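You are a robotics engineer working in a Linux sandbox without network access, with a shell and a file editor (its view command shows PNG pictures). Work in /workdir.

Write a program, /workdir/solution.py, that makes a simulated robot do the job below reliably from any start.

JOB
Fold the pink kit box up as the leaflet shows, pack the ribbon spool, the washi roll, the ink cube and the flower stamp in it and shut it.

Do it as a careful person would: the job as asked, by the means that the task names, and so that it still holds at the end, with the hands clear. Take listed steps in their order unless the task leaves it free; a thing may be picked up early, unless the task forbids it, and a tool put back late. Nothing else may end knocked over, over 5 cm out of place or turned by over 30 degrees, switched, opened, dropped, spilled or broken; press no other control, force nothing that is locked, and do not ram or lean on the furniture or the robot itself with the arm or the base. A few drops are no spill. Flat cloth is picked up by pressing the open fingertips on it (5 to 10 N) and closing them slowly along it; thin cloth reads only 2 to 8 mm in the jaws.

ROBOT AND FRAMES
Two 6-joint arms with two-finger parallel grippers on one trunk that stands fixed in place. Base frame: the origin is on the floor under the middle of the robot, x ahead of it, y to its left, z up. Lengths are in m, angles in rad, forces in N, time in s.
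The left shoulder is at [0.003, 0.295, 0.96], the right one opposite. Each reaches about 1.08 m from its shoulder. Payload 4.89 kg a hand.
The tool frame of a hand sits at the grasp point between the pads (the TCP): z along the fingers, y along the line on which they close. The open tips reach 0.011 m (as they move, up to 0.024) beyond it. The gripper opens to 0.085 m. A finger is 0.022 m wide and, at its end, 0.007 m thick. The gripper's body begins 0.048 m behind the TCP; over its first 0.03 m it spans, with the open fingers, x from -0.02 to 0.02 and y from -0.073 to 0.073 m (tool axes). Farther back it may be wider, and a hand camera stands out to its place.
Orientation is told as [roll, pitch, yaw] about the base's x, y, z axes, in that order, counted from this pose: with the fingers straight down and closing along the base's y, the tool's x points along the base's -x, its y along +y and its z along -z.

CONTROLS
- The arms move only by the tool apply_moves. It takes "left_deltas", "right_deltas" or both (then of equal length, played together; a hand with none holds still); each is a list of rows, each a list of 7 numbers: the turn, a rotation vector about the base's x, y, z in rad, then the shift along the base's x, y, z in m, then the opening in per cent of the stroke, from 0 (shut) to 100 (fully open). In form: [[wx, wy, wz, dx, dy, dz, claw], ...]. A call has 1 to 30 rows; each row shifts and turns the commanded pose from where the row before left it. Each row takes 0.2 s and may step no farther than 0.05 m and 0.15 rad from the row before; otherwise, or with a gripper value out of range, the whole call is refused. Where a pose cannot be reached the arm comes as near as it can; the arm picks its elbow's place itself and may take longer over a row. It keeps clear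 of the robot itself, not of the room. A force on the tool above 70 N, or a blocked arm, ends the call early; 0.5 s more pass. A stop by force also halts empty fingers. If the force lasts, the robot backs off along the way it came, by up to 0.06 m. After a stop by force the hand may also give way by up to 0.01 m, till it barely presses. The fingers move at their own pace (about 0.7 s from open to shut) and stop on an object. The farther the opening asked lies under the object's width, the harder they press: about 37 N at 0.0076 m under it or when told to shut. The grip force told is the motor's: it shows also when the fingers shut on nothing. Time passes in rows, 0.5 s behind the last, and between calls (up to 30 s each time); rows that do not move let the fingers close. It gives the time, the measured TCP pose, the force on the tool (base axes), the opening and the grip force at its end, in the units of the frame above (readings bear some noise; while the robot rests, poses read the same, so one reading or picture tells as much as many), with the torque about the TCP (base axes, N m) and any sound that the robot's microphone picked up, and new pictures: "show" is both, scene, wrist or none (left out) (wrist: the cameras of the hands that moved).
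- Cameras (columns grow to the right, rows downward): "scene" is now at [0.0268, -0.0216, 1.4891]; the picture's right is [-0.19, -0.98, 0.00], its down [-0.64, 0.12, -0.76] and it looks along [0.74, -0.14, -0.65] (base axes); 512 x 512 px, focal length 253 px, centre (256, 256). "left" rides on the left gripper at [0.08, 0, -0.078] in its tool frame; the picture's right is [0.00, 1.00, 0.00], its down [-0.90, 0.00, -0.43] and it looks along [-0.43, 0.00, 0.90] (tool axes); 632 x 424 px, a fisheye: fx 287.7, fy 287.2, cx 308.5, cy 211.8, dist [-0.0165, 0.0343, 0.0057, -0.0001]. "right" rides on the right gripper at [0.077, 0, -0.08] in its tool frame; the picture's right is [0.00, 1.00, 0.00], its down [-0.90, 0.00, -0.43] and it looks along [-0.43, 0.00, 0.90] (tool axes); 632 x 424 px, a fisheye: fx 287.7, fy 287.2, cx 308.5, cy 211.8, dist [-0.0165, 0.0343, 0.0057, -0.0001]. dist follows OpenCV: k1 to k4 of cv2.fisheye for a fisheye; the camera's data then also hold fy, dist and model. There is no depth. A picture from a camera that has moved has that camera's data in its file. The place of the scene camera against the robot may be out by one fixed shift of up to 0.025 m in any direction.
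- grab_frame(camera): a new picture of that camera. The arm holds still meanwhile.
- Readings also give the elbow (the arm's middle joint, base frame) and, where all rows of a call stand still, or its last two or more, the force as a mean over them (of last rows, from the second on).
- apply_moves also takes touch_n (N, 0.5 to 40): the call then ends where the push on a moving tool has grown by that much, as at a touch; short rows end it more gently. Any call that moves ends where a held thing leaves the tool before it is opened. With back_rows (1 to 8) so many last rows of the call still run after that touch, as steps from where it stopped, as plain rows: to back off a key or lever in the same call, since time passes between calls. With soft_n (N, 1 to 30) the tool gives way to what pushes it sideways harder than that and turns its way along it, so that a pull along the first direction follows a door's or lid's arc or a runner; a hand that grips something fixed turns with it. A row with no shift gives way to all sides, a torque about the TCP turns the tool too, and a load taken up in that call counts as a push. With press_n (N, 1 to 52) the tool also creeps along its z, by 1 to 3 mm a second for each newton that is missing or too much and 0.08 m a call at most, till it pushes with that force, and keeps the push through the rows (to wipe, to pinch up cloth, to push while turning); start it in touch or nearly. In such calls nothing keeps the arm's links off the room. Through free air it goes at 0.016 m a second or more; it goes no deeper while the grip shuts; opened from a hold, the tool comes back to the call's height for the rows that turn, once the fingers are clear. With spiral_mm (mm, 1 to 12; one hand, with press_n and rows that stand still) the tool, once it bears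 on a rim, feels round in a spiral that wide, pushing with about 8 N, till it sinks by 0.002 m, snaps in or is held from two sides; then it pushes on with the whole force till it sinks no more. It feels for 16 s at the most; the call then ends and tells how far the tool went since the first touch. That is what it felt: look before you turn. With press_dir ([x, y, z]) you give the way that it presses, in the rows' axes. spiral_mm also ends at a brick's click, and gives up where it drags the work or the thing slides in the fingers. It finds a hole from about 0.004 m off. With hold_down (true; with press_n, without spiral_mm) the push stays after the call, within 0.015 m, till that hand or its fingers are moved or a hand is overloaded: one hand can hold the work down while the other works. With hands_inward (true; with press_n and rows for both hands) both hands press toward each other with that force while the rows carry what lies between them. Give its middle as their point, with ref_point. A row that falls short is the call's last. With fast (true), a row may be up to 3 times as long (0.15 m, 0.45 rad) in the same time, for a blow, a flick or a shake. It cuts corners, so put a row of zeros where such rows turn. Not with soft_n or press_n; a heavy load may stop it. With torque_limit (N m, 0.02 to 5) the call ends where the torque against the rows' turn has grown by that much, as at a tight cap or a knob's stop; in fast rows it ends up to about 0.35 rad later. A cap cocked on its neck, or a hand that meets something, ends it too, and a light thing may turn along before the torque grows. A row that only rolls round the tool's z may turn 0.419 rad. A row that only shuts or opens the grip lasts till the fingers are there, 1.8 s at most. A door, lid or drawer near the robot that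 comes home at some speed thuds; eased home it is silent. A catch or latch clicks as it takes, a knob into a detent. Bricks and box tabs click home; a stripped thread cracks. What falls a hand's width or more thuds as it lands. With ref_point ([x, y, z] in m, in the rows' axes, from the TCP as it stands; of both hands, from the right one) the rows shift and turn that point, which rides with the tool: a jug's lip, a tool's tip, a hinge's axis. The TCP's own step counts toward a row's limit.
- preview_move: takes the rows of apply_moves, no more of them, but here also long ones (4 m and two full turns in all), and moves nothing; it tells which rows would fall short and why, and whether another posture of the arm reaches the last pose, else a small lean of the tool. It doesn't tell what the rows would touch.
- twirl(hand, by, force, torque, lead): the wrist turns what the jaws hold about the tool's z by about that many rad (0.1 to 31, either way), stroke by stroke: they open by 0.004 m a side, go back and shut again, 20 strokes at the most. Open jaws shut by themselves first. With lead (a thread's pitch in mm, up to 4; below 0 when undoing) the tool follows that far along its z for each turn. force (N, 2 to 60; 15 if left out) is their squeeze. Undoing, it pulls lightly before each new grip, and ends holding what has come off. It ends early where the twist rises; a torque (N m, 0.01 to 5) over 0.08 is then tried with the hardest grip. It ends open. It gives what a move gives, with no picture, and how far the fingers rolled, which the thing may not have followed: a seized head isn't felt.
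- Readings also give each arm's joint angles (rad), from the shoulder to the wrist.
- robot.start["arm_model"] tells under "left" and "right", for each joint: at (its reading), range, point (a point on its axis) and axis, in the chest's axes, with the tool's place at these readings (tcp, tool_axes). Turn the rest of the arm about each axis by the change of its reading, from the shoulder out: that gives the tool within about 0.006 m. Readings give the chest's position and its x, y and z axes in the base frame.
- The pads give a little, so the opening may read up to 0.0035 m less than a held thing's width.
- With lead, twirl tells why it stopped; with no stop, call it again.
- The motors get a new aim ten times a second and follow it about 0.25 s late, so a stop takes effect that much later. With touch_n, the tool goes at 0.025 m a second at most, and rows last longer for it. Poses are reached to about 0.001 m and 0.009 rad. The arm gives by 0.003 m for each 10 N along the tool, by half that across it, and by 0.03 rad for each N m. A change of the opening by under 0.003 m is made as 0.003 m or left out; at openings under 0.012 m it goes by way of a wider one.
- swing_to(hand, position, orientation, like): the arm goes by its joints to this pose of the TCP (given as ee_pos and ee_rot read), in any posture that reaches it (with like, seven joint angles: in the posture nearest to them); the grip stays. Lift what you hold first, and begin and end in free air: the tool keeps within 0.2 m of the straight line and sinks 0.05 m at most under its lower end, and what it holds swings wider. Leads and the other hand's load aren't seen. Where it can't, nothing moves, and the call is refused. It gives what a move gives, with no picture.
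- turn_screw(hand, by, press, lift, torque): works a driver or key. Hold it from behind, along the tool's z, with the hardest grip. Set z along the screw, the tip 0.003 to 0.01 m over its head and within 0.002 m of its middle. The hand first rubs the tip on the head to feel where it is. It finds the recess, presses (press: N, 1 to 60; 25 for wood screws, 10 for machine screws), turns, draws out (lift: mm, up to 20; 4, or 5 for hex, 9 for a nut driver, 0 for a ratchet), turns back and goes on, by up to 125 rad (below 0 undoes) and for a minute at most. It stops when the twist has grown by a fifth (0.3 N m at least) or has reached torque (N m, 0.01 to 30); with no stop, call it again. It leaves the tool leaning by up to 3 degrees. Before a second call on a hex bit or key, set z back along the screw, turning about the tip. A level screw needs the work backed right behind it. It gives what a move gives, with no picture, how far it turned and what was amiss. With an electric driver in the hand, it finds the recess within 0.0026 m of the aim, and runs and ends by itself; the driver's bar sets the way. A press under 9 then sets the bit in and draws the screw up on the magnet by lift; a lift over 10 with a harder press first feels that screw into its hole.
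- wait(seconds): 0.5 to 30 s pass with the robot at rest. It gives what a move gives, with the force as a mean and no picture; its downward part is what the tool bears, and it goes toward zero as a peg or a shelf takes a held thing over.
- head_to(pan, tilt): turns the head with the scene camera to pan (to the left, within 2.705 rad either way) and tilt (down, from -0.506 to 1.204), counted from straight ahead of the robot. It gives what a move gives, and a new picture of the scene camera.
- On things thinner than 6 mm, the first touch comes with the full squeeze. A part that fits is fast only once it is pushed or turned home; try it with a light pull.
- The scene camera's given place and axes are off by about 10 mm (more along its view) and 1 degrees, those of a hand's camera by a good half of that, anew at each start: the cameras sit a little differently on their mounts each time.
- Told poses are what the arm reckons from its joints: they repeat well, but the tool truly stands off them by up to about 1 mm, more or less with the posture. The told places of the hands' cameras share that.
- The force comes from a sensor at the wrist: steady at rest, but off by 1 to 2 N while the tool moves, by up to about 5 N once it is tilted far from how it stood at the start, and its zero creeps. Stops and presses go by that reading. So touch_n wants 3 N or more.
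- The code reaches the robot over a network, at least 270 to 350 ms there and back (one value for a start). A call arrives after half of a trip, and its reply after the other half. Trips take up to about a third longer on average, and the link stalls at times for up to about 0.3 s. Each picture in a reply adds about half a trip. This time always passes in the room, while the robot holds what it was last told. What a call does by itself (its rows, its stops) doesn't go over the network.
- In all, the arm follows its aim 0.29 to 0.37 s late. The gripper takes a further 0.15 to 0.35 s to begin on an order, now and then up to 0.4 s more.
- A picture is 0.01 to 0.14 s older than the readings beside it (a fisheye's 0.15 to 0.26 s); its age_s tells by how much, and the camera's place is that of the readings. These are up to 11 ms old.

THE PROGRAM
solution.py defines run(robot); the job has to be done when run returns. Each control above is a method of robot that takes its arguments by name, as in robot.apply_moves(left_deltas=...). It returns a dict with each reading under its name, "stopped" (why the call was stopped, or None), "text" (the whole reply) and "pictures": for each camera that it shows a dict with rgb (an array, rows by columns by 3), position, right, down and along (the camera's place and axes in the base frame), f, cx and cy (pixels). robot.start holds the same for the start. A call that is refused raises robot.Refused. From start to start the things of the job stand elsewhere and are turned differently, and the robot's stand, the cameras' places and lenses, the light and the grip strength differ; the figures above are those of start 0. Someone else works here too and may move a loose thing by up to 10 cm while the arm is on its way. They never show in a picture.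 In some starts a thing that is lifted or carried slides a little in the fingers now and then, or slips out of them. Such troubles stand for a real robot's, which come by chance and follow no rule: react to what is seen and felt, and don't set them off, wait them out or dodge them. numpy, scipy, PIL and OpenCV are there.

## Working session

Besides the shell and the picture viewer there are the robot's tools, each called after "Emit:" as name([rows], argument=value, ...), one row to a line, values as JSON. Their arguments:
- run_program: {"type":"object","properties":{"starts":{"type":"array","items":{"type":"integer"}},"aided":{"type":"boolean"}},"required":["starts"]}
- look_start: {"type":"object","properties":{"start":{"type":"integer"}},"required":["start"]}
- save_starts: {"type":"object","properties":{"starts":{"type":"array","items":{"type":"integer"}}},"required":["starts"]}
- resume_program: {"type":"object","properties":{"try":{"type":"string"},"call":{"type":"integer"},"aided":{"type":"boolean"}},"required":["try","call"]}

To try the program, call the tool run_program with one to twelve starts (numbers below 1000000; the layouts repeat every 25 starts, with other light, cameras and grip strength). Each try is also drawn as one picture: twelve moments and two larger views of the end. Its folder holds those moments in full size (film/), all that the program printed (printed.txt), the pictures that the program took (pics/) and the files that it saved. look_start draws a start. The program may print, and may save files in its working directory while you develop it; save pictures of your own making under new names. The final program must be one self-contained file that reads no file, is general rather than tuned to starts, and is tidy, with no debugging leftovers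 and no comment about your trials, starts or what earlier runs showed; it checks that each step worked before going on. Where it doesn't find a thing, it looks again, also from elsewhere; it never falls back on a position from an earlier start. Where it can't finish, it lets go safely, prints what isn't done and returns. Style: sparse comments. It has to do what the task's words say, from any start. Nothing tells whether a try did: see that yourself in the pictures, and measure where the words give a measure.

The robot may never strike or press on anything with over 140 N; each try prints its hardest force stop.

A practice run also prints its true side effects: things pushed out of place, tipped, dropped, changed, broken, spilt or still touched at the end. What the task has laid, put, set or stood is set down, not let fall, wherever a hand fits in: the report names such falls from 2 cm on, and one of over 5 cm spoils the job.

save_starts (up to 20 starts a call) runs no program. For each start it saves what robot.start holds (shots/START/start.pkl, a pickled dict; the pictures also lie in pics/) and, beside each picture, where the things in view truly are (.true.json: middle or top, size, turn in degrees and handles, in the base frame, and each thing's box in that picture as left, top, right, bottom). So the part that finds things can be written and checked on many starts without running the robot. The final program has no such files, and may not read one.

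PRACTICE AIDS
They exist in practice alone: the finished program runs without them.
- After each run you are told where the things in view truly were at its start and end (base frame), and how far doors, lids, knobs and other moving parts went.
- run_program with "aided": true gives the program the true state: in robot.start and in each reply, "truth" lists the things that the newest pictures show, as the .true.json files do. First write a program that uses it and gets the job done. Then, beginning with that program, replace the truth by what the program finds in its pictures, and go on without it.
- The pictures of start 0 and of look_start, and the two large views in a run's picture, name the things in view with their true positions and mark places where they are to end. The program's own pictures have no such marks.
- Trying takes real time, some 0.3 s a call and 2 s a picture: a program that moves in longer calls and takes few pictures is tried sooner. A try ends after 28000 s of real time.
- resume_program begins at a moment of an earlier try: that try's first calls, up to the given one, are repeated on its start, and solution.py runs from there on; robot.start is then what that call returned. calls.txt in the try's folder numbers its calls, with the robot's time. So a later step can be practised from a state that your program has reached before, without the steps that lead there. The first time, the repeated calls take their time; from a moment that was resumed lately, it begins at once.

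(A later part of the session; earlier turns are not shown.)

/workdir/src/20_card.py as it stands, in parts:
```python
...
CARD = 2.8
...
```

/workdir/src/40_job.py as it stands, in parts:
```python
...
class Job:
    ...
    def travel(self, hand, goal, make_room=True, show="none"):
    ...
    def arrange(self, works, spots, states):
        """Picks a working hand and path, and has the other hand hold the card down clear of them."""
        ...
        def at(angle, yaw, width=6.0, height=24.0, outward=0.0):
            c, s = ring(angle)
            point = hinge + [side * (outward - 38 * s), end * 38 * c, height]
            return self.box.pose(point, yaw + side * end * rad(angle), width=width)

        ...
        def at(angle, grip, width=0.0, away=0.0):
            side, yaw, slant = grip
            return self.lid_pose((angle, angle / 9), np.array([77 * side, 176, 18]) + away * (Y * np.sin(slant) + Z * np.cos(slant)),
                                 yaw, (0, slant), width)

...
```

```bash
cd /workdir && cat src/00*.py 2>/dev/null; cat src/30_motion.py src/40_job.py
```

```text
# ---------------------------------------------------------------- moving the hands

class Failed(Exception):
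    pass


def between(a, b, share):
    spin = Rotation.from_matrix(b[1] @ a[1].T).as_rotvec()
    return a[0] + share * (b[0] - a[0]), turn(spin, share) @ a[1], b[2]


def angle_between(a, b):
    return math.acos(min(max((np.sum(a[1] * b[1]) - 1) / 2, -1), 1))


def shifted(pose, step, width=None):
    return pose[0] + step, pose[1], pose[2] if width is None else width


def backed(pose, distance, width=None):
    return shifted(pose, -distance * pose[1][:, 2], width)


def shoulder(hand):
    return SHOULDER * [1, 1 if hand == "left" else -1, 1]


def ease(hand, pose):
    """Room left to the arm's limits, scaled like a clearance in m; negative when out of reach."""
    posture = arm_posture(hand, pose[0], pose[1])
    if posture is None:
        return -1.0
    joints, spare, _ = posture
    return min(1.5 * (spare - 0.003), 0.15 * min((joints - JOINT_LOW).min(), (JOINT_HIGH - joints).min()) - 0.006)


class Arms:
    def __init__(self, robot):
        self.robot = robot
        self.state = dict(robot.start)
        self.aim = {hand: self.measured(hand) for hand in HANDS}

    def call(self, name, **arguments):
        reply = getattr(self.robot, name)(**arguments)
        self.state.update(reply)
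        return reply

    def measured(self, hand):
        axes = Rotation.from_euler("xyz", self.state[hand + "_ee_rot"]).as_matrix() @ DOWN
        return np.array(self.state[hand + "_ee_pos"]), axes, min(self.opening(hand), 85.0)

    def opening(self, hand):
        return self.state[hand + "_gripper_width"] / MM

    def force(self, hand):
        return np.array(self.state[hand + "_wrist_force"])

    def balls(self, hand):
        return body_balls(hand, *self.aim[hand])

    def steps(self, hand, way, pace):
        """Cuts a list of poses into steps of at most `pace` mm."""
        poses = []
        for a, b in zip([self.aim[hand]] + list(way), way):
            count = int(np.ceil(max(np.linalg.norm(b[0] - a[0]) / MM / pace, angle_between(a, b) / 0.13, 1e-3)))
            poses += [between(a, b, (i + 1) / count) for i in range(count)]
        return poses

    def rows(self, hand, poses):
        return [[*Rotation.from_matrix(b[1] @ a[1].T).as_rotvec().tolist(), *(b[0] - a[0]).tolist(),
                 float(np.clip(b[2] / 0.85, 0, 100))] for a, b in zip([self.aim[hand]] + poses, poses)]

    def move(self, hand, way, pace=45.0, show="none", carrying=False, **options):
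        """Runs one hand through the poses; gives the reason if it was stopped on the way."""
        poses = self.steps(hand, way, pace)
        while poses:
            batch, poses = poses[:30], poses[30:]
            stopped = self.call("apply_moves", **{hand + "_deltas": self.rows(hand, batch)},
                                show="none" if poses else show, **options)["stopped"]
            self.aim[hand] = batch[-1]
            if stopped or "press_n" in options:
                self.aim[hand] = self.measured(hand)[:2] + (batch[-1][2],)
            if stopped and "left the tool" in stopped and not carrying:
                row = int(re.search(r"row (\d+)", stopped).group(1))
                poses = self.steps(hand, batch[min(row, len(batch) - 1):] + poses, pace)
            elif stopped:
                return stopped

    def route(self, hand, goal, obstacles, floor, margin):
        """A way through free air: out of the present pose, across, and into the goal."""
        start = self.aim[hand]
        (yaw0, lean0), (yaw1, lean1) = yaw_and_lean(start[1]), yaw_and_lean(goal[1])
        roll = arm_posture(hand, *goal[:2])[0][5] - arm_posture(hand, *start[:2])[0][5]
        roll *= 1 if hand == "left" else -1
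        spin = roll + wrap(yaw1 - yaw0 - roll)
        other = self.balls(OTHER[hand])

        def room(pose):
            if ease(hand, pose) < -0.002:
                return -1.0
            balls = body_balls(hand, *pose)
            return min(gap(balls, other) - margin, gap(balls, obstacles))

        if gap(body_balls(hand, *goal), other) < margin:
            return None
        need = min(0.012, room(start) - 0.003, room(goal) - 0.003)
        inward = unit((shoulder(hand) - (start[0] + goal[0]) / 2) * [1, 1, 0])
        best, best_room = None, -0.004
        for height, bow, axial in [(h, b, a) for b in (0.0, 0.08, 0.18) for h in (0.06, 0.11, 0.17, 0.25)
                                   for a in (False, True)]:
            ends = []
            for point, axes, _ in (start, goal):
                up = -axes[:, 2] if axial else Z
                ends.append(point + up * max(floor + height - point[2], 0) / max(up[2], 0.5))
            count = int(max(np.linalg.norm(ends[1] - ends[0]) + 2 * bow, 0.01) / 0.04 + 1)
            count = max(count, int(np.hypot(spin, np.linalg.norm(lean1 - lean0)) / 0.125) + 1)
            way = [(ends[0] + s * (ends[1] - ends[0]) + inward * bow * np.sin(np.pi * s),
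                    attitude(yaw0 + s * spin, lean0 + s * (lean1 - lean0)), goal[2] if s else start[2])
                   for s in np.linspace(0, 1, count + 1)] + [goal]
            probes = [between(start, way[0], s) for s in (0.25, 0.5, 0.75)] + way[:-1]
            probes += [between(way[-2], goal, s) for s in (0.25, 0.5, 0.75)]
            least = 1.0
            for pose in probes:
                least = min(least, room(pose))
                if least <= best_room:
                    break
            if least >= max(need, best_room):
                return way
            if least > best_room:
                best, best_room = way, least
        return best


# ---------------------------------------------------------------- the job

def ring(degrees):
    return np.cos(rad(degrees)), np.sin(rad(degrees))


def finger_yaw(direction, finger):
    """The tool yaw that puts this finger (-1, 1) on the side of the given direction."""
    return np.arctan2(-finger * direction[0], finger * direction[1])


class Job:
    def __init__(self, robot):
        self.arms = Arms(robot)
        self.box = None
        self.holder = None

    # -- getting about

    def park(self, hand):
        side = 1 if hand == "left" else -1
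        yaw, _ = yaw_and_lean(self.arms.aim[hand][1])
        point = np.array([0.55, 0.3 * side, 0.95])
        goals = [(point, attitude(yaw + a), self.arms.aim[hand][2]) for a in (0, 0.6, -0.6)]
        self.travel(hand, max(goals, key=lambda goal: min(ease(hand, goal), 0.02)), make_room=False)

    def travel(self, hand, goal, make_room=True, show="none"):
        if self.holder == hand:
            self.release()
        way = self.arms.route(hand, goal, self.box.balls(), self.box.place[2],
                              0.025 if make_room and self.holder is None else 0.0)
        if way is None and make_room and self.holder is None:
            self.park(OTHER[hand])
            return self.travel(hand, goal, False, show)
        if way is None:
            raise Failed(f"no free way for the {hand} hand")
        stopped = self.arms.move(hand, way, show=show)
        if stopped:
            raise Failed(f"the {hand} hand was stopped on its way: {stopped}")
        self.arms.aim[hand] = self.arms.measured(hand)[:2] + (goal[2],)

    def hold_options(self, hand, spots, card):
        """Ways to stand the shut fingers on the spots, each with its clearance, pose and balls."""
        options = []
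        for spot in spots:
            near = card[np.linalg.norm(card[:, :3] - self.box.world(spot), axis=1) > 0.025]
            twists = [0, 180] if spot[2] > CARD else [0, 180, 40, -40, 140, -140]
            for bearing, size, twist in itertools.product(rad(range(0, 360, 30)), (0.3, 0.55, 0.8), rad(twists)):
                lean = heading(bearing)
                middle = spot + 11 * abs(np.cos(twist)) * (Z * np.sin(size) - lean * np.cos(size))
                pose = self.box.pose(middle + 2 * Z, bearing + twist, size * lean[:2])
                score = min(ease(hand, pose), ease(hand, shifted(pose, 0.04 * Z)))
                if score > 0:
                    balls = body_balls(hand, *pose)
                    far = np.linalg.norm(balls[:, :3] - pose[0], axis=1) > 0.06
                    low = (balls[far, 2] - balls[far, 3]).min() - self.box.place[2] - 0.015
                    options.append((min(score, low, gap(balls, near) - 0.002), spot, pose, balls))
        return [option for option in options if option[0] > 0]

    def fence_options(self, hand, card):
        """Ways to stand the open fingers against the outside of the front wall."""
        options = []
        for yaw, slant in itertools.product(rad([90, 270]), (0.6,)):
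            front = Y * np.cos(slant) + Z * np.sin(slant)
            pose = self.box.pose(np.array([0, -68.5, 38]) - 11 * front, yaw, (0, -slant), 85.0)
            score = min(ease(hand, pose), ease(hand, backed(pose, 0.05)))
            if score > 0:
                balls = body_balls(hand, *pose)
                options.append((min(score, gap(balls, card[card[:, 2] > self.box.place[2] + 0.07])), "fence", pose, balls))
        return [option for option in options if option[0] > 0]

    def arrange(self, works, spots, states):
        """Picks a working hand and path, and has the other hand hold the card down clear of them."""
        card = np.unique(np.vstack([self.box.balls(state) for state in [{}] + states]).round(4), axis=0)
        spots = [spot if spot == "fence" else (*spot, CARD) for spot in spots]
        holds, plans = {}, []
        for hand, cost, path, data in works:
            score = min(0.02, min(ease(hand, pose) for pose in path))
            if score > 0 and np.abs(np.diff([arm_posture(hand, *pose[:2])[0][5] for pose in path])).max() < np.pi:
                plans.append((score, hand, cost, path, data))
        best = (-1.0, None)
        for score, hand, cost, path, data in sorted(plans, key=lambda plan: plan[2] - plan[0]):
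            if score - cost <= best[0]:
                break
            other = OTHER[hand]
            swept = np.vstack([body_balls(hand, *pose) for pose in path])
            if other not in holds:
                holds[other] = self.fence_options(other, card) if "fence" in spots else self.hold_options(other, spots, card)
            options = holds[other]
            if self.holder == other and self.held_at in spots:
                balls, own = self.arms.balls(other), 0.02
                if self.held_at == "fence":
                    own = gap(balls, card[card[:, 2] > self.box.place[2] + 0.055])
                else:
                    own = gap(balls, card[np.linalg.norm(card[:, :3] - self.box.world(self.held_at), axis=1) > 0.025]) + 0.004
                options = [(own, self.held_at, None, balls)] + options
            for own, spot, pose, balls in options:
                change = cost if pose is None else cost + 0.008 + 0.001 * angle_between(pose, self.arms.aim[other])
                if min(own, score) - change > best[0]:
                    room = min(own, score, gap(balls, swept) - 0.006)
                    if room > 0 and room - change > best[0]:
                        best = (room - change, hand, data, spot, pose)
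        if best[1] is None:
            raise Failed("the hands cannot both get at the card")
        _, hand, data, spot, hold = best
        LOG('plan', hand, data, round(best[0], 4), spot, hold and (self.box.local(hold[0]).round(), round(yaw_and_lean(hold[1])[0], 2), yaw_and_lean(hold[1])[1].round(2)))
        if hold is not None:
            (self.set_fence if spot == "fence" else self.hold_down)(OTHER[hand], hold)
            self.held_at = spot
        return hand, data

    def press_way(self, hand):
        """Down and a little towards the arm, whose give would otherwise drive the tips outward."""
        return unit(-Z - 0.2 * unit((self.arms.aim[hand][0] - shoulder(hand)) * [1, 1, 0]))

    def hold_down(self, hand, pose, force=28):
        self.release()
        self.travel(hand, shifted(pose, 0.004 * Z))
        self.arms.move(hand, [self.arms.aim[hand]] * 8, press_n=force, hold_down=True,
                       press_dir=self.press_way(hand).tolist())
        REP(self, hand, 'hold')
        self.holder = hand

    def set_fence(self, hand, pose):
        self.release()
        self.travel(hand, backed(pose, 0.03))
        self.arms.move(hand, [pose], pace=10)
        REP(self, hand, 'fence')
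        self.holder = hand

    def release(self):
        hand, self.holder = self.holder, None
        if hand and self.held_at == "fence":
            self.arms.move(hand, [backed(self.arms.aim[hand], 0.04)], pace=10)
        elif hand:
            self.arms.move(hand, [shifted(self.arms.aim[hand], -0.028 * self.press_way(hand))], pace=14)
            self.arms.aim[hand] = self.arms.measured(hand)[:2] + (0.0,)

    # -- folding

    def edge_pose(self, crease, out, finger, reach, height, width=60.0):
        """One finger outside a panel, the tip of its pad `reach` out from the crease and `height` up."""
        return self.box.pose(crease + out * reach + Z * height, finger_yaw(out, finger), 0.09 * out[:2], width, finger)

    def lift_edge(self, hand, at, length, force, angle, curl=0.0):
        """Presses a pad on the edge of a flat panel and takes the panel up by friction."""
        arms = self.arms
        self.travel(hand, at(length + 6, 5))
        arms.move(hand, [at(length + 6, -4)], pace=0.7, touch_n=3)
        level = (arms.measured(hand)[0] - at(length + 6, 0)[0])[2] / MM - 0.6
        REP(self, hand, 'touch %.1f' % level)
        out = unit(at(1, 0)[0] - at(0, 0)[0])
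        free, reach, push = arms.force(hand) @ out, length, 0.0
        for _ in range(5):
            reach -= min(5.0, (force - push) / 2.2)
            arms.move(hand, [at(reach, level)], pace=3)
            push = arms.force(hand) @ out - free
            REP(self, hand, 'in')
            if push > force - 1.5:
                break
        radius = length - force / 2.2
        arc = []
        for a in np.degrees(np.r_[np.arange(1.7, 30, 1.7), np.arange(32, rad(angle) * radius, 3.5)] / radius):
            (c, s), chord = ring(a), radius - curl * a / angle
            arc.append(at(reach - radius + chord * c, level + (chord + 1) * s))
        arms.move(hand, arc, pace=9, show=SHOW)
        REP(self, hand, 'arc')
        return level

    def crease(self, name, stations, length, spots, peak, dwell):
        """Folds a flat panel right over, so that it springs back upright."""
        _, (x, y), out, _ = PANELS[name]
        along = np.abs(np.cross(out, Z))
        radius = 0.6 * length

        def fold_over(at):
            return [at(radius * c + HALF * s, HALF + radius * s - HALF * c) for c, s in map(ring, np.linspace(90, peak, 5))]

        works = []
        for hand in HANDS:
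            for finger in (-1, 1):
                for rank, station in enumerate(stations):
                    point = np.array([x, y, 0.0]) + along * station
                    at = lambda r, z, p=point, f=finger: self.edge_pose(p, out, f, r, z)
                    path = [at(length + 6, 0), at(length + 6, 70), at(0, 45), at(-radius, 4), at(-radius, 70)]
                    works.append((hand, 0.001 * rank, path, (point, finger)))
        hand, (point, finger) = self.arrange(works, spots, [{name: a} for a in (90, 130, 170)])
        at = lambda r, z: self.edge_pose(point, out, finger, r, z)
        self.lift_edge(hand, at, length, 12, 65)
        for pose in fold_over(at)[::2] if STEPWISE else []:
            self.arms.move(hand, [pose], pace=8, show=SHOW); REP(self, hand, 'over')
        if not STEPWISE:
            self.arms.move(hand, fold_over(at), pace=8, show=SHOW); REP(self, hand, 'over')
        for t in dwell: self.arms.call('wait', seconds=t); REP(self, hand, 'waited')
        back = [at((radius + 3) * c + 4 * s, 4 + (radius + 3) * s) for c, s in map(ring, np.linspace(peak - 10, 80, 4))]
        self.arms.move(hand, back + [at(22, 36), at(22, 62)], pace=15, show=SHOW); REP(self, hand, 'free')
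        self.box.folds[name] = 90

    def fold_ear(self, name, spots, peak=152, dwell=8):
        """Takes an ear between the jaws as in a fork and turns it round its crease."""
        kind, side = name
        end = -1 if kind == "front ear" else 1
        hinge = np.array([81.6 * side, 63.4 * end, 0.0])

        def at(angle, yaw, width=6.0, height=24.0, outward=0.0):
            c, s = ring(angle)
            point = hinge + [side * (outward - 38 * s), end * 38 * c, height]
            return self.box.pose(point, yaw + side * end * rad(angle), width=width)

        works = [(hand, 0.0, [at(0, yaw, 44, 24, 6), at(0, yaw, 44, 65, 6)] + [at(a, yaw) for a in np.linspace(0, peak, 8)], yaw)
                 for hand in HANDS for yaw in rad([90, 270])]
        hand, yaw = self.arrange(works, spots, [{name: a} for a in (45, 90, 135)])
        arms = self.arms
        self.travel(hand, at(0, yaw, 44, 65, 6))
        arms.move(hand, [at(0, yaw, 44, 24, 6)] + [at(0, yaw)] * 5, pace=25, show=SHOW); REP(self, hand, 'fork')
        arms.move(hand, [at(a, yaw) for a in range(7, 92, 7)], show=SHOW); REP(self, hand, 'ear90')
        arms.move(hand, [at(a, yaw) for a in np.linspace(97, peak, 9)], show=SHOW); REP(self, hand, 'peak')
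        if dwell: arms.call("wait", seconds=dwell)
        arms.move(hand, [at(a, yaw) for a in np.linspace(peak, 90, 10)] + [at(88, yaw, 22)] * 3 + [at(88, yaw, 22, 75)], pace=25, show=SHOW); REP(self, hand, 'free')
        self.box.folds[name] = 85

    def roll_front(self, spots):
        """Raises the front wall, rolls its upper half over the ears and pinches the tabs home."""
        arms = self.arms
        crease, length = np.array([0, -66.6, 0]), 102.4

        def straddle(finger, y, z, width=32.0):
            return self.box.pose((0, y, z), finger_yaw(-Y, finger), width=width, finger=-finger)

        works = []
        for hand in HANDS:
            for finger in (-1, 1):
                path = [self.edge_pose(crease, -Y, finger, r, z) for r, z in ((length + 6, 0), (50, 80), (0, 115))]
                path += [straddle(finger, y, z) for y, z in ((-170, 55), (-41, 80), (-41, 14))]
                works.append((hand, 0.0, path, finger))
        hand, finger = self.arrange(works, spots, [{"front": 90, "top": a, "inner": a} for a in (20, 45, 65)])
        at = lambda r, z: self.edge_pose(crease, -Y, finger, r, z)
        self.lift_edge(hand, at, length, FRONT_FORCE, 60, CURL)
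        arms.move(hand, [at(25, 86), at(-8, 84)], pace=10, show=SHOW); REP(self, hand, 'up')
        arms.move(hand, [at(40, 80), at(95, 62), at(95, 95)], pace=20, show=SHOW); REP(self, hand, 'free')
        on = lambda y, z, w=32.0: straddle(finger, y, z, w)
        arms.move(hand, [on(-178, 100), on(-178, 45)], pace=30)
        arms.move(hand, [on(-155, 48), on(-125, 70), on(-100, 79), on(-78, 80)], pace=10, show=SHOW); REP(self, hand, 'up2')
        arms.move(hand, [on(-62, 76), on(-50, 67), on(-42, 57), on(-41, 50), on(-41, 25), on(-38, 10), on(-38, 4.5)], pace=5, show=SHOW); REP(self, hand, 'down')
        for w in (26, 20, 15):
            arms.move(hand, [on(-68.5 + w, 4.5, w)] * 3)
        middle = lambda z, width=0.0: self.box.pose((0, -63.3, z), finger_yaw(-Y, finger), width=width)
        arms.move(hand, [middle(4.5)] * 3, show=SHOW); REP(self, hand, 'pinch')
        arms.move(hand, [middle(6, 24)] * 4 + [middle(60, 24)] + [middle(60)] * 4 + [middle(53)], pace=15)
        arms.move(hand, [middle(35)], pace=3, show=SHOW); REP(self, hand, 'pressed')
        arms.move(hand, [middle(75)], pace=10, show=SHOW); REP(self, hand, 'free')
        self.box.folds.update(front=90, top=90, inner=90)

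    def lid_pose(self, folds, point, yaw, lean, width, finger=0):
        """A tool pose given on the flat lid, carried along as back wall and lid are folded."""
        rotation, shift = panel_frames({"back": folds[0], "lid": folds[1]})["lid"]
        axes = turn(Z, self.box.yaw) @ rotation @ attitude(yaw, lean)
        tip = np.array([0, finger * width / 2, tip_depth(width)]) * MM
        return self.box.world(rotation @ point + shift) - axes @ tip, axes, width

    def sweep_pose(self, back, lid, push, sink=0.0):
        """The shut fingers behind the lid's far edge, or on its outside once it leans forward."""
        yaw, slant = push
        rotation, shift = panel_frames({"back": back, "lid": lid})["lid"]
        face, along = -rotation[:, 2], rotation[:, 1]
        shaft, front = Y * np.sin(slant) + Z * np.cos(slant), Z * np.sin(slant) - Y * np.cos(slant)
        corner = rotation @ [0, 237.6, -sink] + shift - 16 * (shaft if face @ shaft < 0 else along)
        return self.box.pose(corner - 11 * front, yaw, (0, slant))

    def raise_back(self, spots):
        """Lifts the lid off the table by a wing, then sweeps the back wall upright from behind."""
        arms = self.arms

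        def at(angle, grip, width=0.0, away=0.0):
            side, yaw, slant = grip
            return self.lid_pose((angle, angle / 9), np.array([77 * side, 176, 18]) + away * (Y * np.sin(slant) + Z * np.cos(slant)),
                                 yaw, (0, slant), width)

        works = [(hand, 0.0, [at(0, grip, 40, 50)] + [at(a, grip, 40) for a in (0, 30, 55)] + [at(30, grip, 40, 50)], grip)
                 for hand in HANDS for grip in itertools.product((-1, 1), rad([90, 270]), rad([30, 45]))]
        hand, grip = self.arrange(works, spots, [{"back": 90, "lid": a} for a in (0, 15, 30)])
        self.travel(hand, at(0, grip, 40, 50))
        arms.move(hand, [at(0, grip, 40)] + [at(0, grip)] * 5, pace=20); REP(self, hand, 'grip')
        arms.move(hand, [at(a, grip) for a in range(5, 56, 5)], show=SHOW); REP(self, hand, '55')
        arms.call("wait", seconds=4)
        arms.move(hand, [at(a, grip) for a in np.linspace(50, 30, 4)] + [at(30, grip, 40)] * 3 + [at(30, grip, 40, 50)], show=SHOW); REP(self, hand, 'free')
        self.box.folds.update(back=28, lid=0)
        angles = ((14, 0), (26, 0), (38, 0), (50, 1), (62, 3), (74, 6), (84, 12), (89, 20), (90, 30))
        works = [(hand, 0.0, [self.sweep_pose(*a, push) for a in angles], push)
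                 for hand in HANDS for push in itertools.product(rad([90, 270]), (0.5, 0.7))]
        hand, push = self.arrange(works, spots, [{"back": 90, "lid": a} for a in (0, 15, 30)])
        way = [self.sweep_pose(*a, push) for a in angles]
        self.travel(hand, shifted(way[0], self.box.world(20 * Y) - self.box.place))
        arms.move(hand, way, pace=12, show=SHOW); REP(self, hand, 'swept')
        arms.call("wait", seconds=7)
        arms.move(hand, way[-2:2:-1], pace=15, show=SHOW); REP(self, hand, 'back')
        self.box.folds.update(back=54, lid=15)

    def shut_lid(self, spots):
        """Sweeps the lid over from behind with the shut fingers and presses it home."""
        arms, at = self.arms, self.sweep_pose
        angles = ((48, 5), (58, 12), (68, 18), (78, 24), (85, 30), (89, 38), (89, 47), (89, 55), (89, 62))
        works = [(hand, 0.0, [at(*a, push) for a in angles + ((90, 90),)], push)
                 for hand in HANDS for push in itertools.product(rad([90, 270]), (0.3, 0.5))]
        hand, push = self.arrange(works, spots, [{"back": 89, "lid": a} for a in (0, 30, 50, 70)])
        way = [at(*a, push) for a in angles]
        self.travel(hand, shifted(way[0], self.box.world(20 * Y) - self.box.place))
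        for i in range(0, 9, 3):
            arms.move(hand, way[i:i + 3], pace=10, show=SHOW); REP(self, hand, 'shutting')
        other = self.holder
        fence = arms.aim[other]

        def tuck(lid, flap, down=26.0):
            rotation, shift = panel_frames({"back": 89.5, "lid": lid, "flap": flap})["flap"]
            corner = rotation @ [0, 237.6 + down, 0] + shift
            return self.box.world(corner) - self.box.world([0, -68.5, 38]) + fence[0], fence[1], fence[2]

        if TUCK:
            first = tuck(62, TUCK - 15)
            arms.move(other, [shifted(fence, self.box.world(-25 * Y + 8 * Z) - self.box.place), shifted(first, self.box.world(-12 * Y) - self.box.place)], pace=12, show=SHOW); REP(self, other, 'lifted')
            arms.move(other, [tuck(62, a) for a in np.linspace(TUCK - 15, 104, 5)], pace=6, show=SHOW); REP(self, other, 'tucked')
            for lid, flap, down in ((66, 104, 26), (70, 103, 23), (75, 101, 14)):
                a, b = arms.rows(hand, [at(89.5, lid, push)]), arms.rows(other, [tuck(lid, flap, down)])
                arms.call("apply_moves", **{hand + "_deltas": a, other + "_deltas": b}, show=SHOW)
                arms.aim[hand], arms.aim[other] = at(89.5, lid, push), tuck(lid, flap, down)
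                REP(self, hand, 'both')
            self.release()
        for b, l in ((89.5, 77), (89.5, 83), (90, 90)):
            arms.move(hand, [at(b, l, push)], pace=5, show=SHOW, touch_n=20); REP(self, hand, 'shutting')
        arms.move(hand, [at(90, 90, push, -4)], pace=3, show=SHOW, touch_n=20); REP(self, hand, 'press')
        SAVE(self, 'pressed')
        arms.call("wait", seconds=12)
        for z in (8, 25, 110):
            arms.move(hand, [shifted(at(90, 90, push), z * MM * Z)], pace=10, show=SHOW); REP(self, hand, 'off')
        self.release()
        arms.call("wait", seconds=15); arms.call("grab_frame", camera="scene"); REP(self, hand, 'later')
```

```bash
cd /workdir && cat src/90_dev.py ex/f5.py fake.py lg.sh mk.sh cam.py
```

```text
import os, re, builtins, traceback, time as _time
np.set_printoptions(suppress=True, linewidth=200)
_m = re.search(r'start(\d+)', os.getcwd()); START = int(_m.group(1)) if _m else -1
_log = open('log.txt', 'w')
def LOG(*a):
    builtins.print(*a, file=_log); _log.flush()
SHOW = 'wrist'; STEPWISE = False; WAIT = 0
TRUTH = {}; NCALL = [0]
_SHORT = {'left side': 'Ls', 'right side': 'Rs', 'left front ear': 'Lfe', 'right front ear': 'Rfe', 'left back ear': 'Lbe', 'right back ear': 'Rbe', 'front wall': 'fr', 'wall top': 'top', 'inner wall': 'in', 'back wall': 'bk', 'lid': 'lid', 'lid flap': 'flap', 'left lid wing': 'Lw', 'right lid wing': 'Rw'}
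def _truth(r):
    t = r.get('truth') or []
    t = t['things'] if isinstance(t, dict) else t
    return {x['name']: x for x in t}
_call = Arms.call
def _logged(self, name, **k):
    r = _call(self, name, **k); NCALL[0] += 1
    self.fresh = _truth(r) if r.get('pictures') else {}
    TRUTH.update(self.fresh)
    for kk in r:
        if 'sound' in kk and r[kk]: LOG('   SOUND', r[kk])
    if r.get('stopped'): LOG('   STOP', r['stopped'][:90])
    for l in r.get('text', '').split('\n'):
        if re.search('sound|heard|click|thud|short|clear of', l): LOG('   TXT', l[:150])
    return r
Arms.call = _logged
def REP(job, hand, tag):
    a = job.arms; b = job.box; m = a.measured(hand)
    fr = getattr(a, 'fresh', {})
    ang = ' '.join('%s=%.0f' % (_SHORT.get(k[13:], k[13:]), v['now']) for k, v in fr.items() if k.startswith('pink kit') and abs(v.get('now', 0)) > 0.5)
    B = fr.get('pink kit box'); d = ''
    if B: d = 'box %s %.0f t%s' % (b.local(B['centre']).round(1), np.degrees(wrap(rad(B['yaw']) - b.yaw)), B.get('tilt'))
    LOG('#%d t%.0f %s %s tcp%s e%s F%s w%.0f |' % (NCALL[0], a.state['time'], hand[0], tag, b.local(m[0]).round(), ((m[0] - a.aim[hand][0]) @ turn(Z, b.yaw) / MM).round(1), (a.force(hand) @ turn(Z, b.yaw)).round(1), a.opening(hand)), ang, d)
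def true_box(job):
    B = TRUTH['pink kit box']
    folds = job.box.folds if job.box else {}
    job.box = Box(B['centre'][:2] + [0.74], rad(B['yaw'])); job.box.folds = folds
import pickle
FRONT_FORCE = 12
def SAVE(job, tag):
    d = {k: v for k, v in job.__dict__.items() if k not in ('arms', 'box', 'eyes')}
    pickle.dump((NCALL[0], d, job.box.__dict__, job.arms.aim, TRUTH), open('ck_%s.pkl' % tag, 'wb'))
    LOG('CHECKPOINT', tag, NCALL[0])
def LOAD(job, run, tag):
    NCALL[0], d, b, job.arms.aim, t = pickle.load(open('/workdir/runs/%s/ck_%s.pkl' % (run, tag), 'rb'))
    job.__dict__.update(d); job.box = Box([0, 0, 0], 0); job.box.__dict__.update(b); TRUTH.update(t)
def run(robot):
    TRUTH.update(_truth(robot.start))
    job = Job(robot)
    try: experiment(job)
    except Exception: LOG(traceback.format_exc())


def experiment(job):
    global FRONT_FORCE, CURL, TUCK, SHOW
    def look(): job.arms.call('grab_frame',camera='scene'); true_box(job)
    true_box(job); SHOW='none'
    base=[(0,50),(0,-50),(0,0)]
    job.crease(("side",-1),(0,-30,30),WALL,base,148,[7])
    job.crease(("side",1),(0,-30,30),WALL,base,150,[7])
    look()
    spots=[(0,100),(0,150),(0,200),(0,-100),(0,-140)]
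    for k in ("front ear","back ear"):
        for s in (-1,1): job.fold_ear((k,s),spots,dwell=5)
    look(); SAVE(job,'ears'); SHOW='wrist'
    FRONT_FORCE,CURL,fl,TUCK,wing={12:(9,9,166,0,160),37:(10,9,158,88,160),62:(8,9,140,78,160),87:(11,9,110,60,160)}[START]
    job.roll_front([(0,45),(0,25),(0,10),(0,0)])
    look(); SAVE(job,'front'); SHOW='none'
    if TRUTH['pink kit box inner wall']['now']<80 and not os.getcwd().startswith('/tmp'): return
    lid=[(0,125),(0,160),(0,225),(-30,130),(30,130)]
    for s in (-1,1): job.crease(("wing",s),(195,),40,lid,wing,[6]); look()
    SAVE(job,'wings')
    job.crease("flap",(0,-40,40),39.4,lid,fl,[6])
    look(); SAVE(job,'lid'); SHOW='wrist'
    job.raise_back([(x,y) for x in (-45,0,45) for y in (-10,5)])
    look(); SAVE(job,'back'); SHOW='both'
    job.shut_lid(['fence'])
"""Kinematic stand-in for the robot: checks that a plan runs through."""
import sys,os,pickle,json,numpy as np
from scipy.spatial.transform import Rotation
class Fake:
    class Refused(Exception): pass
    def __init__(s,n,G):
        s.G=G; s.start=pickle.load(open(f'/workdir/shots/{n%25}/start.pkl','rb'))
        T={}
        for c in ('scene','left','right'):
            for t in json.load(open(f'/workdir/shots/{n%25}/pics/000_{c}.true.json'))['things']: T[t['name']]=t
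        s.start['truth']=list(T.values()); s.st=dict(s.start); s.st['pictures']={}; s.st['text']=''
    def apply_moves(s,left_deltas=None,right_deltas=None,show='none',**k):
        s.st['stopped']=None
        for h,rows in (('left',left_deltas),('right',right_deltas)):
            if not rows: continue
            p=np.array(s.st[h+'_ee_pos']); R=Rotation.from_euler('xyz',s.st[h+'_ee_rot'])
            assert len(rows)<=30
            for r in rows:
                assert np.linalg.norm(r[:3])<=.15 and np.linalg.norm(r[3:6])<=.05,r
                p=p+r[3:6]; R=Rotation.from_rotvec(r[:3])*R
                if s.G['ease'](h,(p,R.as_matrix()@s.G['DOWN']))<-0.0045: s.G['LOG']('   FAKE unreachable',h,p.round(3))
            if 'touch_n' in k: p=p+[0,0,0.004]; s.st['stopped']='touch'
            if 'press_n' in k: p=p-[0,0,0.005]
            s.st[h+'_wrist_force']=[0,0,k.get('press_n',0)]
            s.st[h+'_ee_pos']=list(p); s.st[h+'_ee_rot']=list(R.as_euler('xyz')); s.st[h+'_gripper_width']=rows[-1][6]*0.00085
            n=len(rows)
        s.st['time']+=n*0.2+0.9
        return dict(s.st)
    def wait(s,seconds): s.st['time']+=seconds; return dict(s.st)
    def grab_frame(s,camera): return dict(s.st)
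if __name__=='__main__':
    for n in map(int,sys.argv[1:]):
        d=f'/tmp/fake_start{n}'; os.makedirs(d,exist_ok=True); os.chdir(d)
        G={}; exec(compile(open('/workdir/solution.py').read(),'solution.py','exec'),G)
        G['run'](Fake(n,G))
#!/bin/bash
# lg.sh run from-pattern [to-pattern] [sed-expr]
awk "/$2/{f=1} f; f&&/${3:-@@@}/{exit}" /workdir/runs/$1/log.txt | grep -v 'STOP stopped in row.*as much' | sed -E "${4:-s/@@@//}; s/ +/ /g; s/\[ /[/g; s/\. / /g; s/\.\]/]/g" | cut -c1-190
#!/bin/bash
cd /workdir; cat src/*.py ex/$1.py > solution.py
import numpy as np, cv2, json, pickle
def rays(p,uv):
    uv=np.atleast_2d(np.asarray(uv,float))
    if p.get('model')=='fisheye':
        K=np.array([[p['f'],0,p['cx']],[0,p['fy'],p['cy']],[0,0,1]])
        n=cv2.fisheye.undistortPoints(uv[None],K,np.array(p['dist'],float))[0]
    else: n=(uv-[p['cx'],p['cy']])/p['f']
    return n[:,:1]*np.array(p['right'])+n[:,1:]*np.array(p['down'])+np.array(p['along'])
def onplane(p,uv,z):
    r=rays(p,uv); o=np.array(p['position']); return o+r*((z-o[2])/r[:,2:])
def project(p,P):
    d=np.asarray(P,float)-np.array(p['position'])
    x,y,z=d@np.array(p['right']),d@np.array(p['down']),d@np.array(p['along'])
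    if p.get('model')=='fisheye':
        r=np.hypot(x,y)+1e-12; t=np.arctan2(r,z); k=p['dist']
        td=t*(1+k[0]*t**2+k[1]*t**4+k[2]*t**6+k[3]*t**8)
        return np.stack([p['cx']+p['f']*td*x/r,p['cy']+p['fy']*td*y/r],-1)
    return np.stack([p['cx']+p['f']*x/z,p['cy']+p['f']*y/z],-1)
def load(path):
    p=json.load(open(path[:-4]+'.json')); p['rgb']=cv2.imread(path)[:,:,::-1].copy(); return p
```

```bash
cd /workdir && python3 - <<'E'
s=open('src/40_job.py').read()
s=s.replace('''        hand, grip = self.arrange(works, spots, [{"back": 90, "lid": a} for a in (0, 15, 30)])
        self.travel(hand, at(0, grip, 40, 50))''','''        hand, grip = self.arrange(works, spots, [{"back": a} for a in (30, 55)])
        self.travel(hand, at(0, grip, 40, 50))''')
open('src/40_job.py','w').write(s)
s=open('ex/f5.py').read()
s=s.replace("for x in (-45,0,45) for y in (-10,5)","for x in (-45,0,45) for y in (-20,-8,10)")
open('ex/f5.py','w').write(s)
E
./mk.sh f5; time python3 fake.py 37; grep -v "^#" /tmp/fake_start37/log.txt | tail -30
```

```text
plan right 1.5707963267948966 0.02 (0, 150, 2.8) None
plan right 1.5707963267948966 0.012 (0, 200, 2.8) (array([  5., 208.,  30.]), np.float64(0.91), array([0.49, 0.63]))
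plan left 4.71238898038469 0.0117 (0, -140, 2.8) (array([  -3., -140.,   31.]), np.float64(-0.14), array([ 0.3 , -0.04]))
CHECKPOINT ears 59
plan right -1 -0.0004 (0, 25, 2.8) (array([-3., 30., 30.]), np.float64(-0.49), array([-0.21,  0.51]))
   STOP touch
CHECKPOINT front 84
plan left (array([-77., 195.,   0.]), -1) 0.0027 (30, 130, 2.8) (array([ 30., 127.,  31.]), np.float64(1.43), array([-0.08, -0.54]))
   STOP touch
plan left (array([ 77., 195.,   0.]), 1) 0.0044 (-30, 130, 2.8) (array([-30., 127.,  31.]), np.float64(1.43), array([-0.08, -0.54]))
   STOP touch
CHECKPOINT wings 115
plan left (array([ 40. , 237.6,   0. ]), 1) 0.0121 (-30, 130, 2.8) None
   STOP touch
CHECKPOINT lid 127
plan left (-1, np.float64(1.5707963267948966), np.float64(0.7853981633974483)) 0.0118 (0, -8, 2.8) (array([ 0., -5., 31.]), np.float64(1.43), array([-0.04, -0.3 ]))
Traceback (most recent call last):
  File "solution.py", line 739, in run
    try: experiment(job)
         ~~~~~~~~~~^^^^^
  File "solution.py", line 764, in experiment
    job.raise_back([(x,y) for x in (-45,0,45) for y in (-20,-8,10)])
    ~~~~~~~~~~~~~~^^^^^^^^^^^^^^^^^^^^^^^^^^^^^^^^^^^^^^^^^^^^^^^^^^
  File "solution.py", line 644, in raise_back
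    hand, push = self.arrange(works, spots, [{"back": 90, "lid": a} for a in (0, 15, 30)])
                 ~~~~~~~~~~~~^^^^^^^^^^^^^^^^^^^^^^^^^^^^^^^^^^^^^^^^^^^^^^^^^^^^^^^^^^^^^
  File "solution.py", line 457, in arrange
    raise Failed("the hands cannot both get at the card")
Failed: the hands cannot both get at the card

real	0m19.019s
user	0m18.394s
sys	0m0.451s
```

```bash
cd /workdir && python3 - <<'E'
s=open('src/40_job.py').read()
s=s.replace('''spots = [spot if spot == "fence" else (*spot, CARD) for spot in spots]''','''spots = [spot if spot == "fence" else (*spot, CARD)[:3] for spot in spots]''')
s=s.replace('''        hand, push = self.arrange(works, spots, [{"back": 90, "lid": a} for a in (0, 15, 30)])''','''        hand, push = self.arrange(works, spots + [(0, -63.3, 51)], [{"back": 90, "lid": a} for a in (0, 15, 30)])''')
open('src/40_job.py','w').write(s)
E
./mk.sh f5; time python3 fake.py 37; grep -v "^#" /tmp/fake_start37/log.txt | tail -12
```

```text
   STOP touch
CHECKPOINT lid 127
plan left (-1, np.float64(1.5707963267948966), np.float64(0.7853981633974483)) 0.0118 (0, -8, 2.8) (array([ 0., -5., 31.]), np.float64(1.43), array([-0.04, -0.3 ]))
plan left (np.float64(1.5707963267948966), 0.5) 0.0054 (0, -63.3, 51) (array([ -2., -66.,  79.]), np.float64(0.91), array([-0.34, -0.43]))
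CHECKPOINT back 143
plan left (np.float64(1.5707963267948966), 0.5) 0.0115 fence (array([  0., -84.,  41.]), np.float64(1.43), array([-0.08, -0.59]))
   STOP touch
   STOP touch
   STOP touch
   STOP touch
CHECKPOINT pressed 160
   STOP touch
real	0m17.422s
user	0m16.904s
sys	0m0.443s
```

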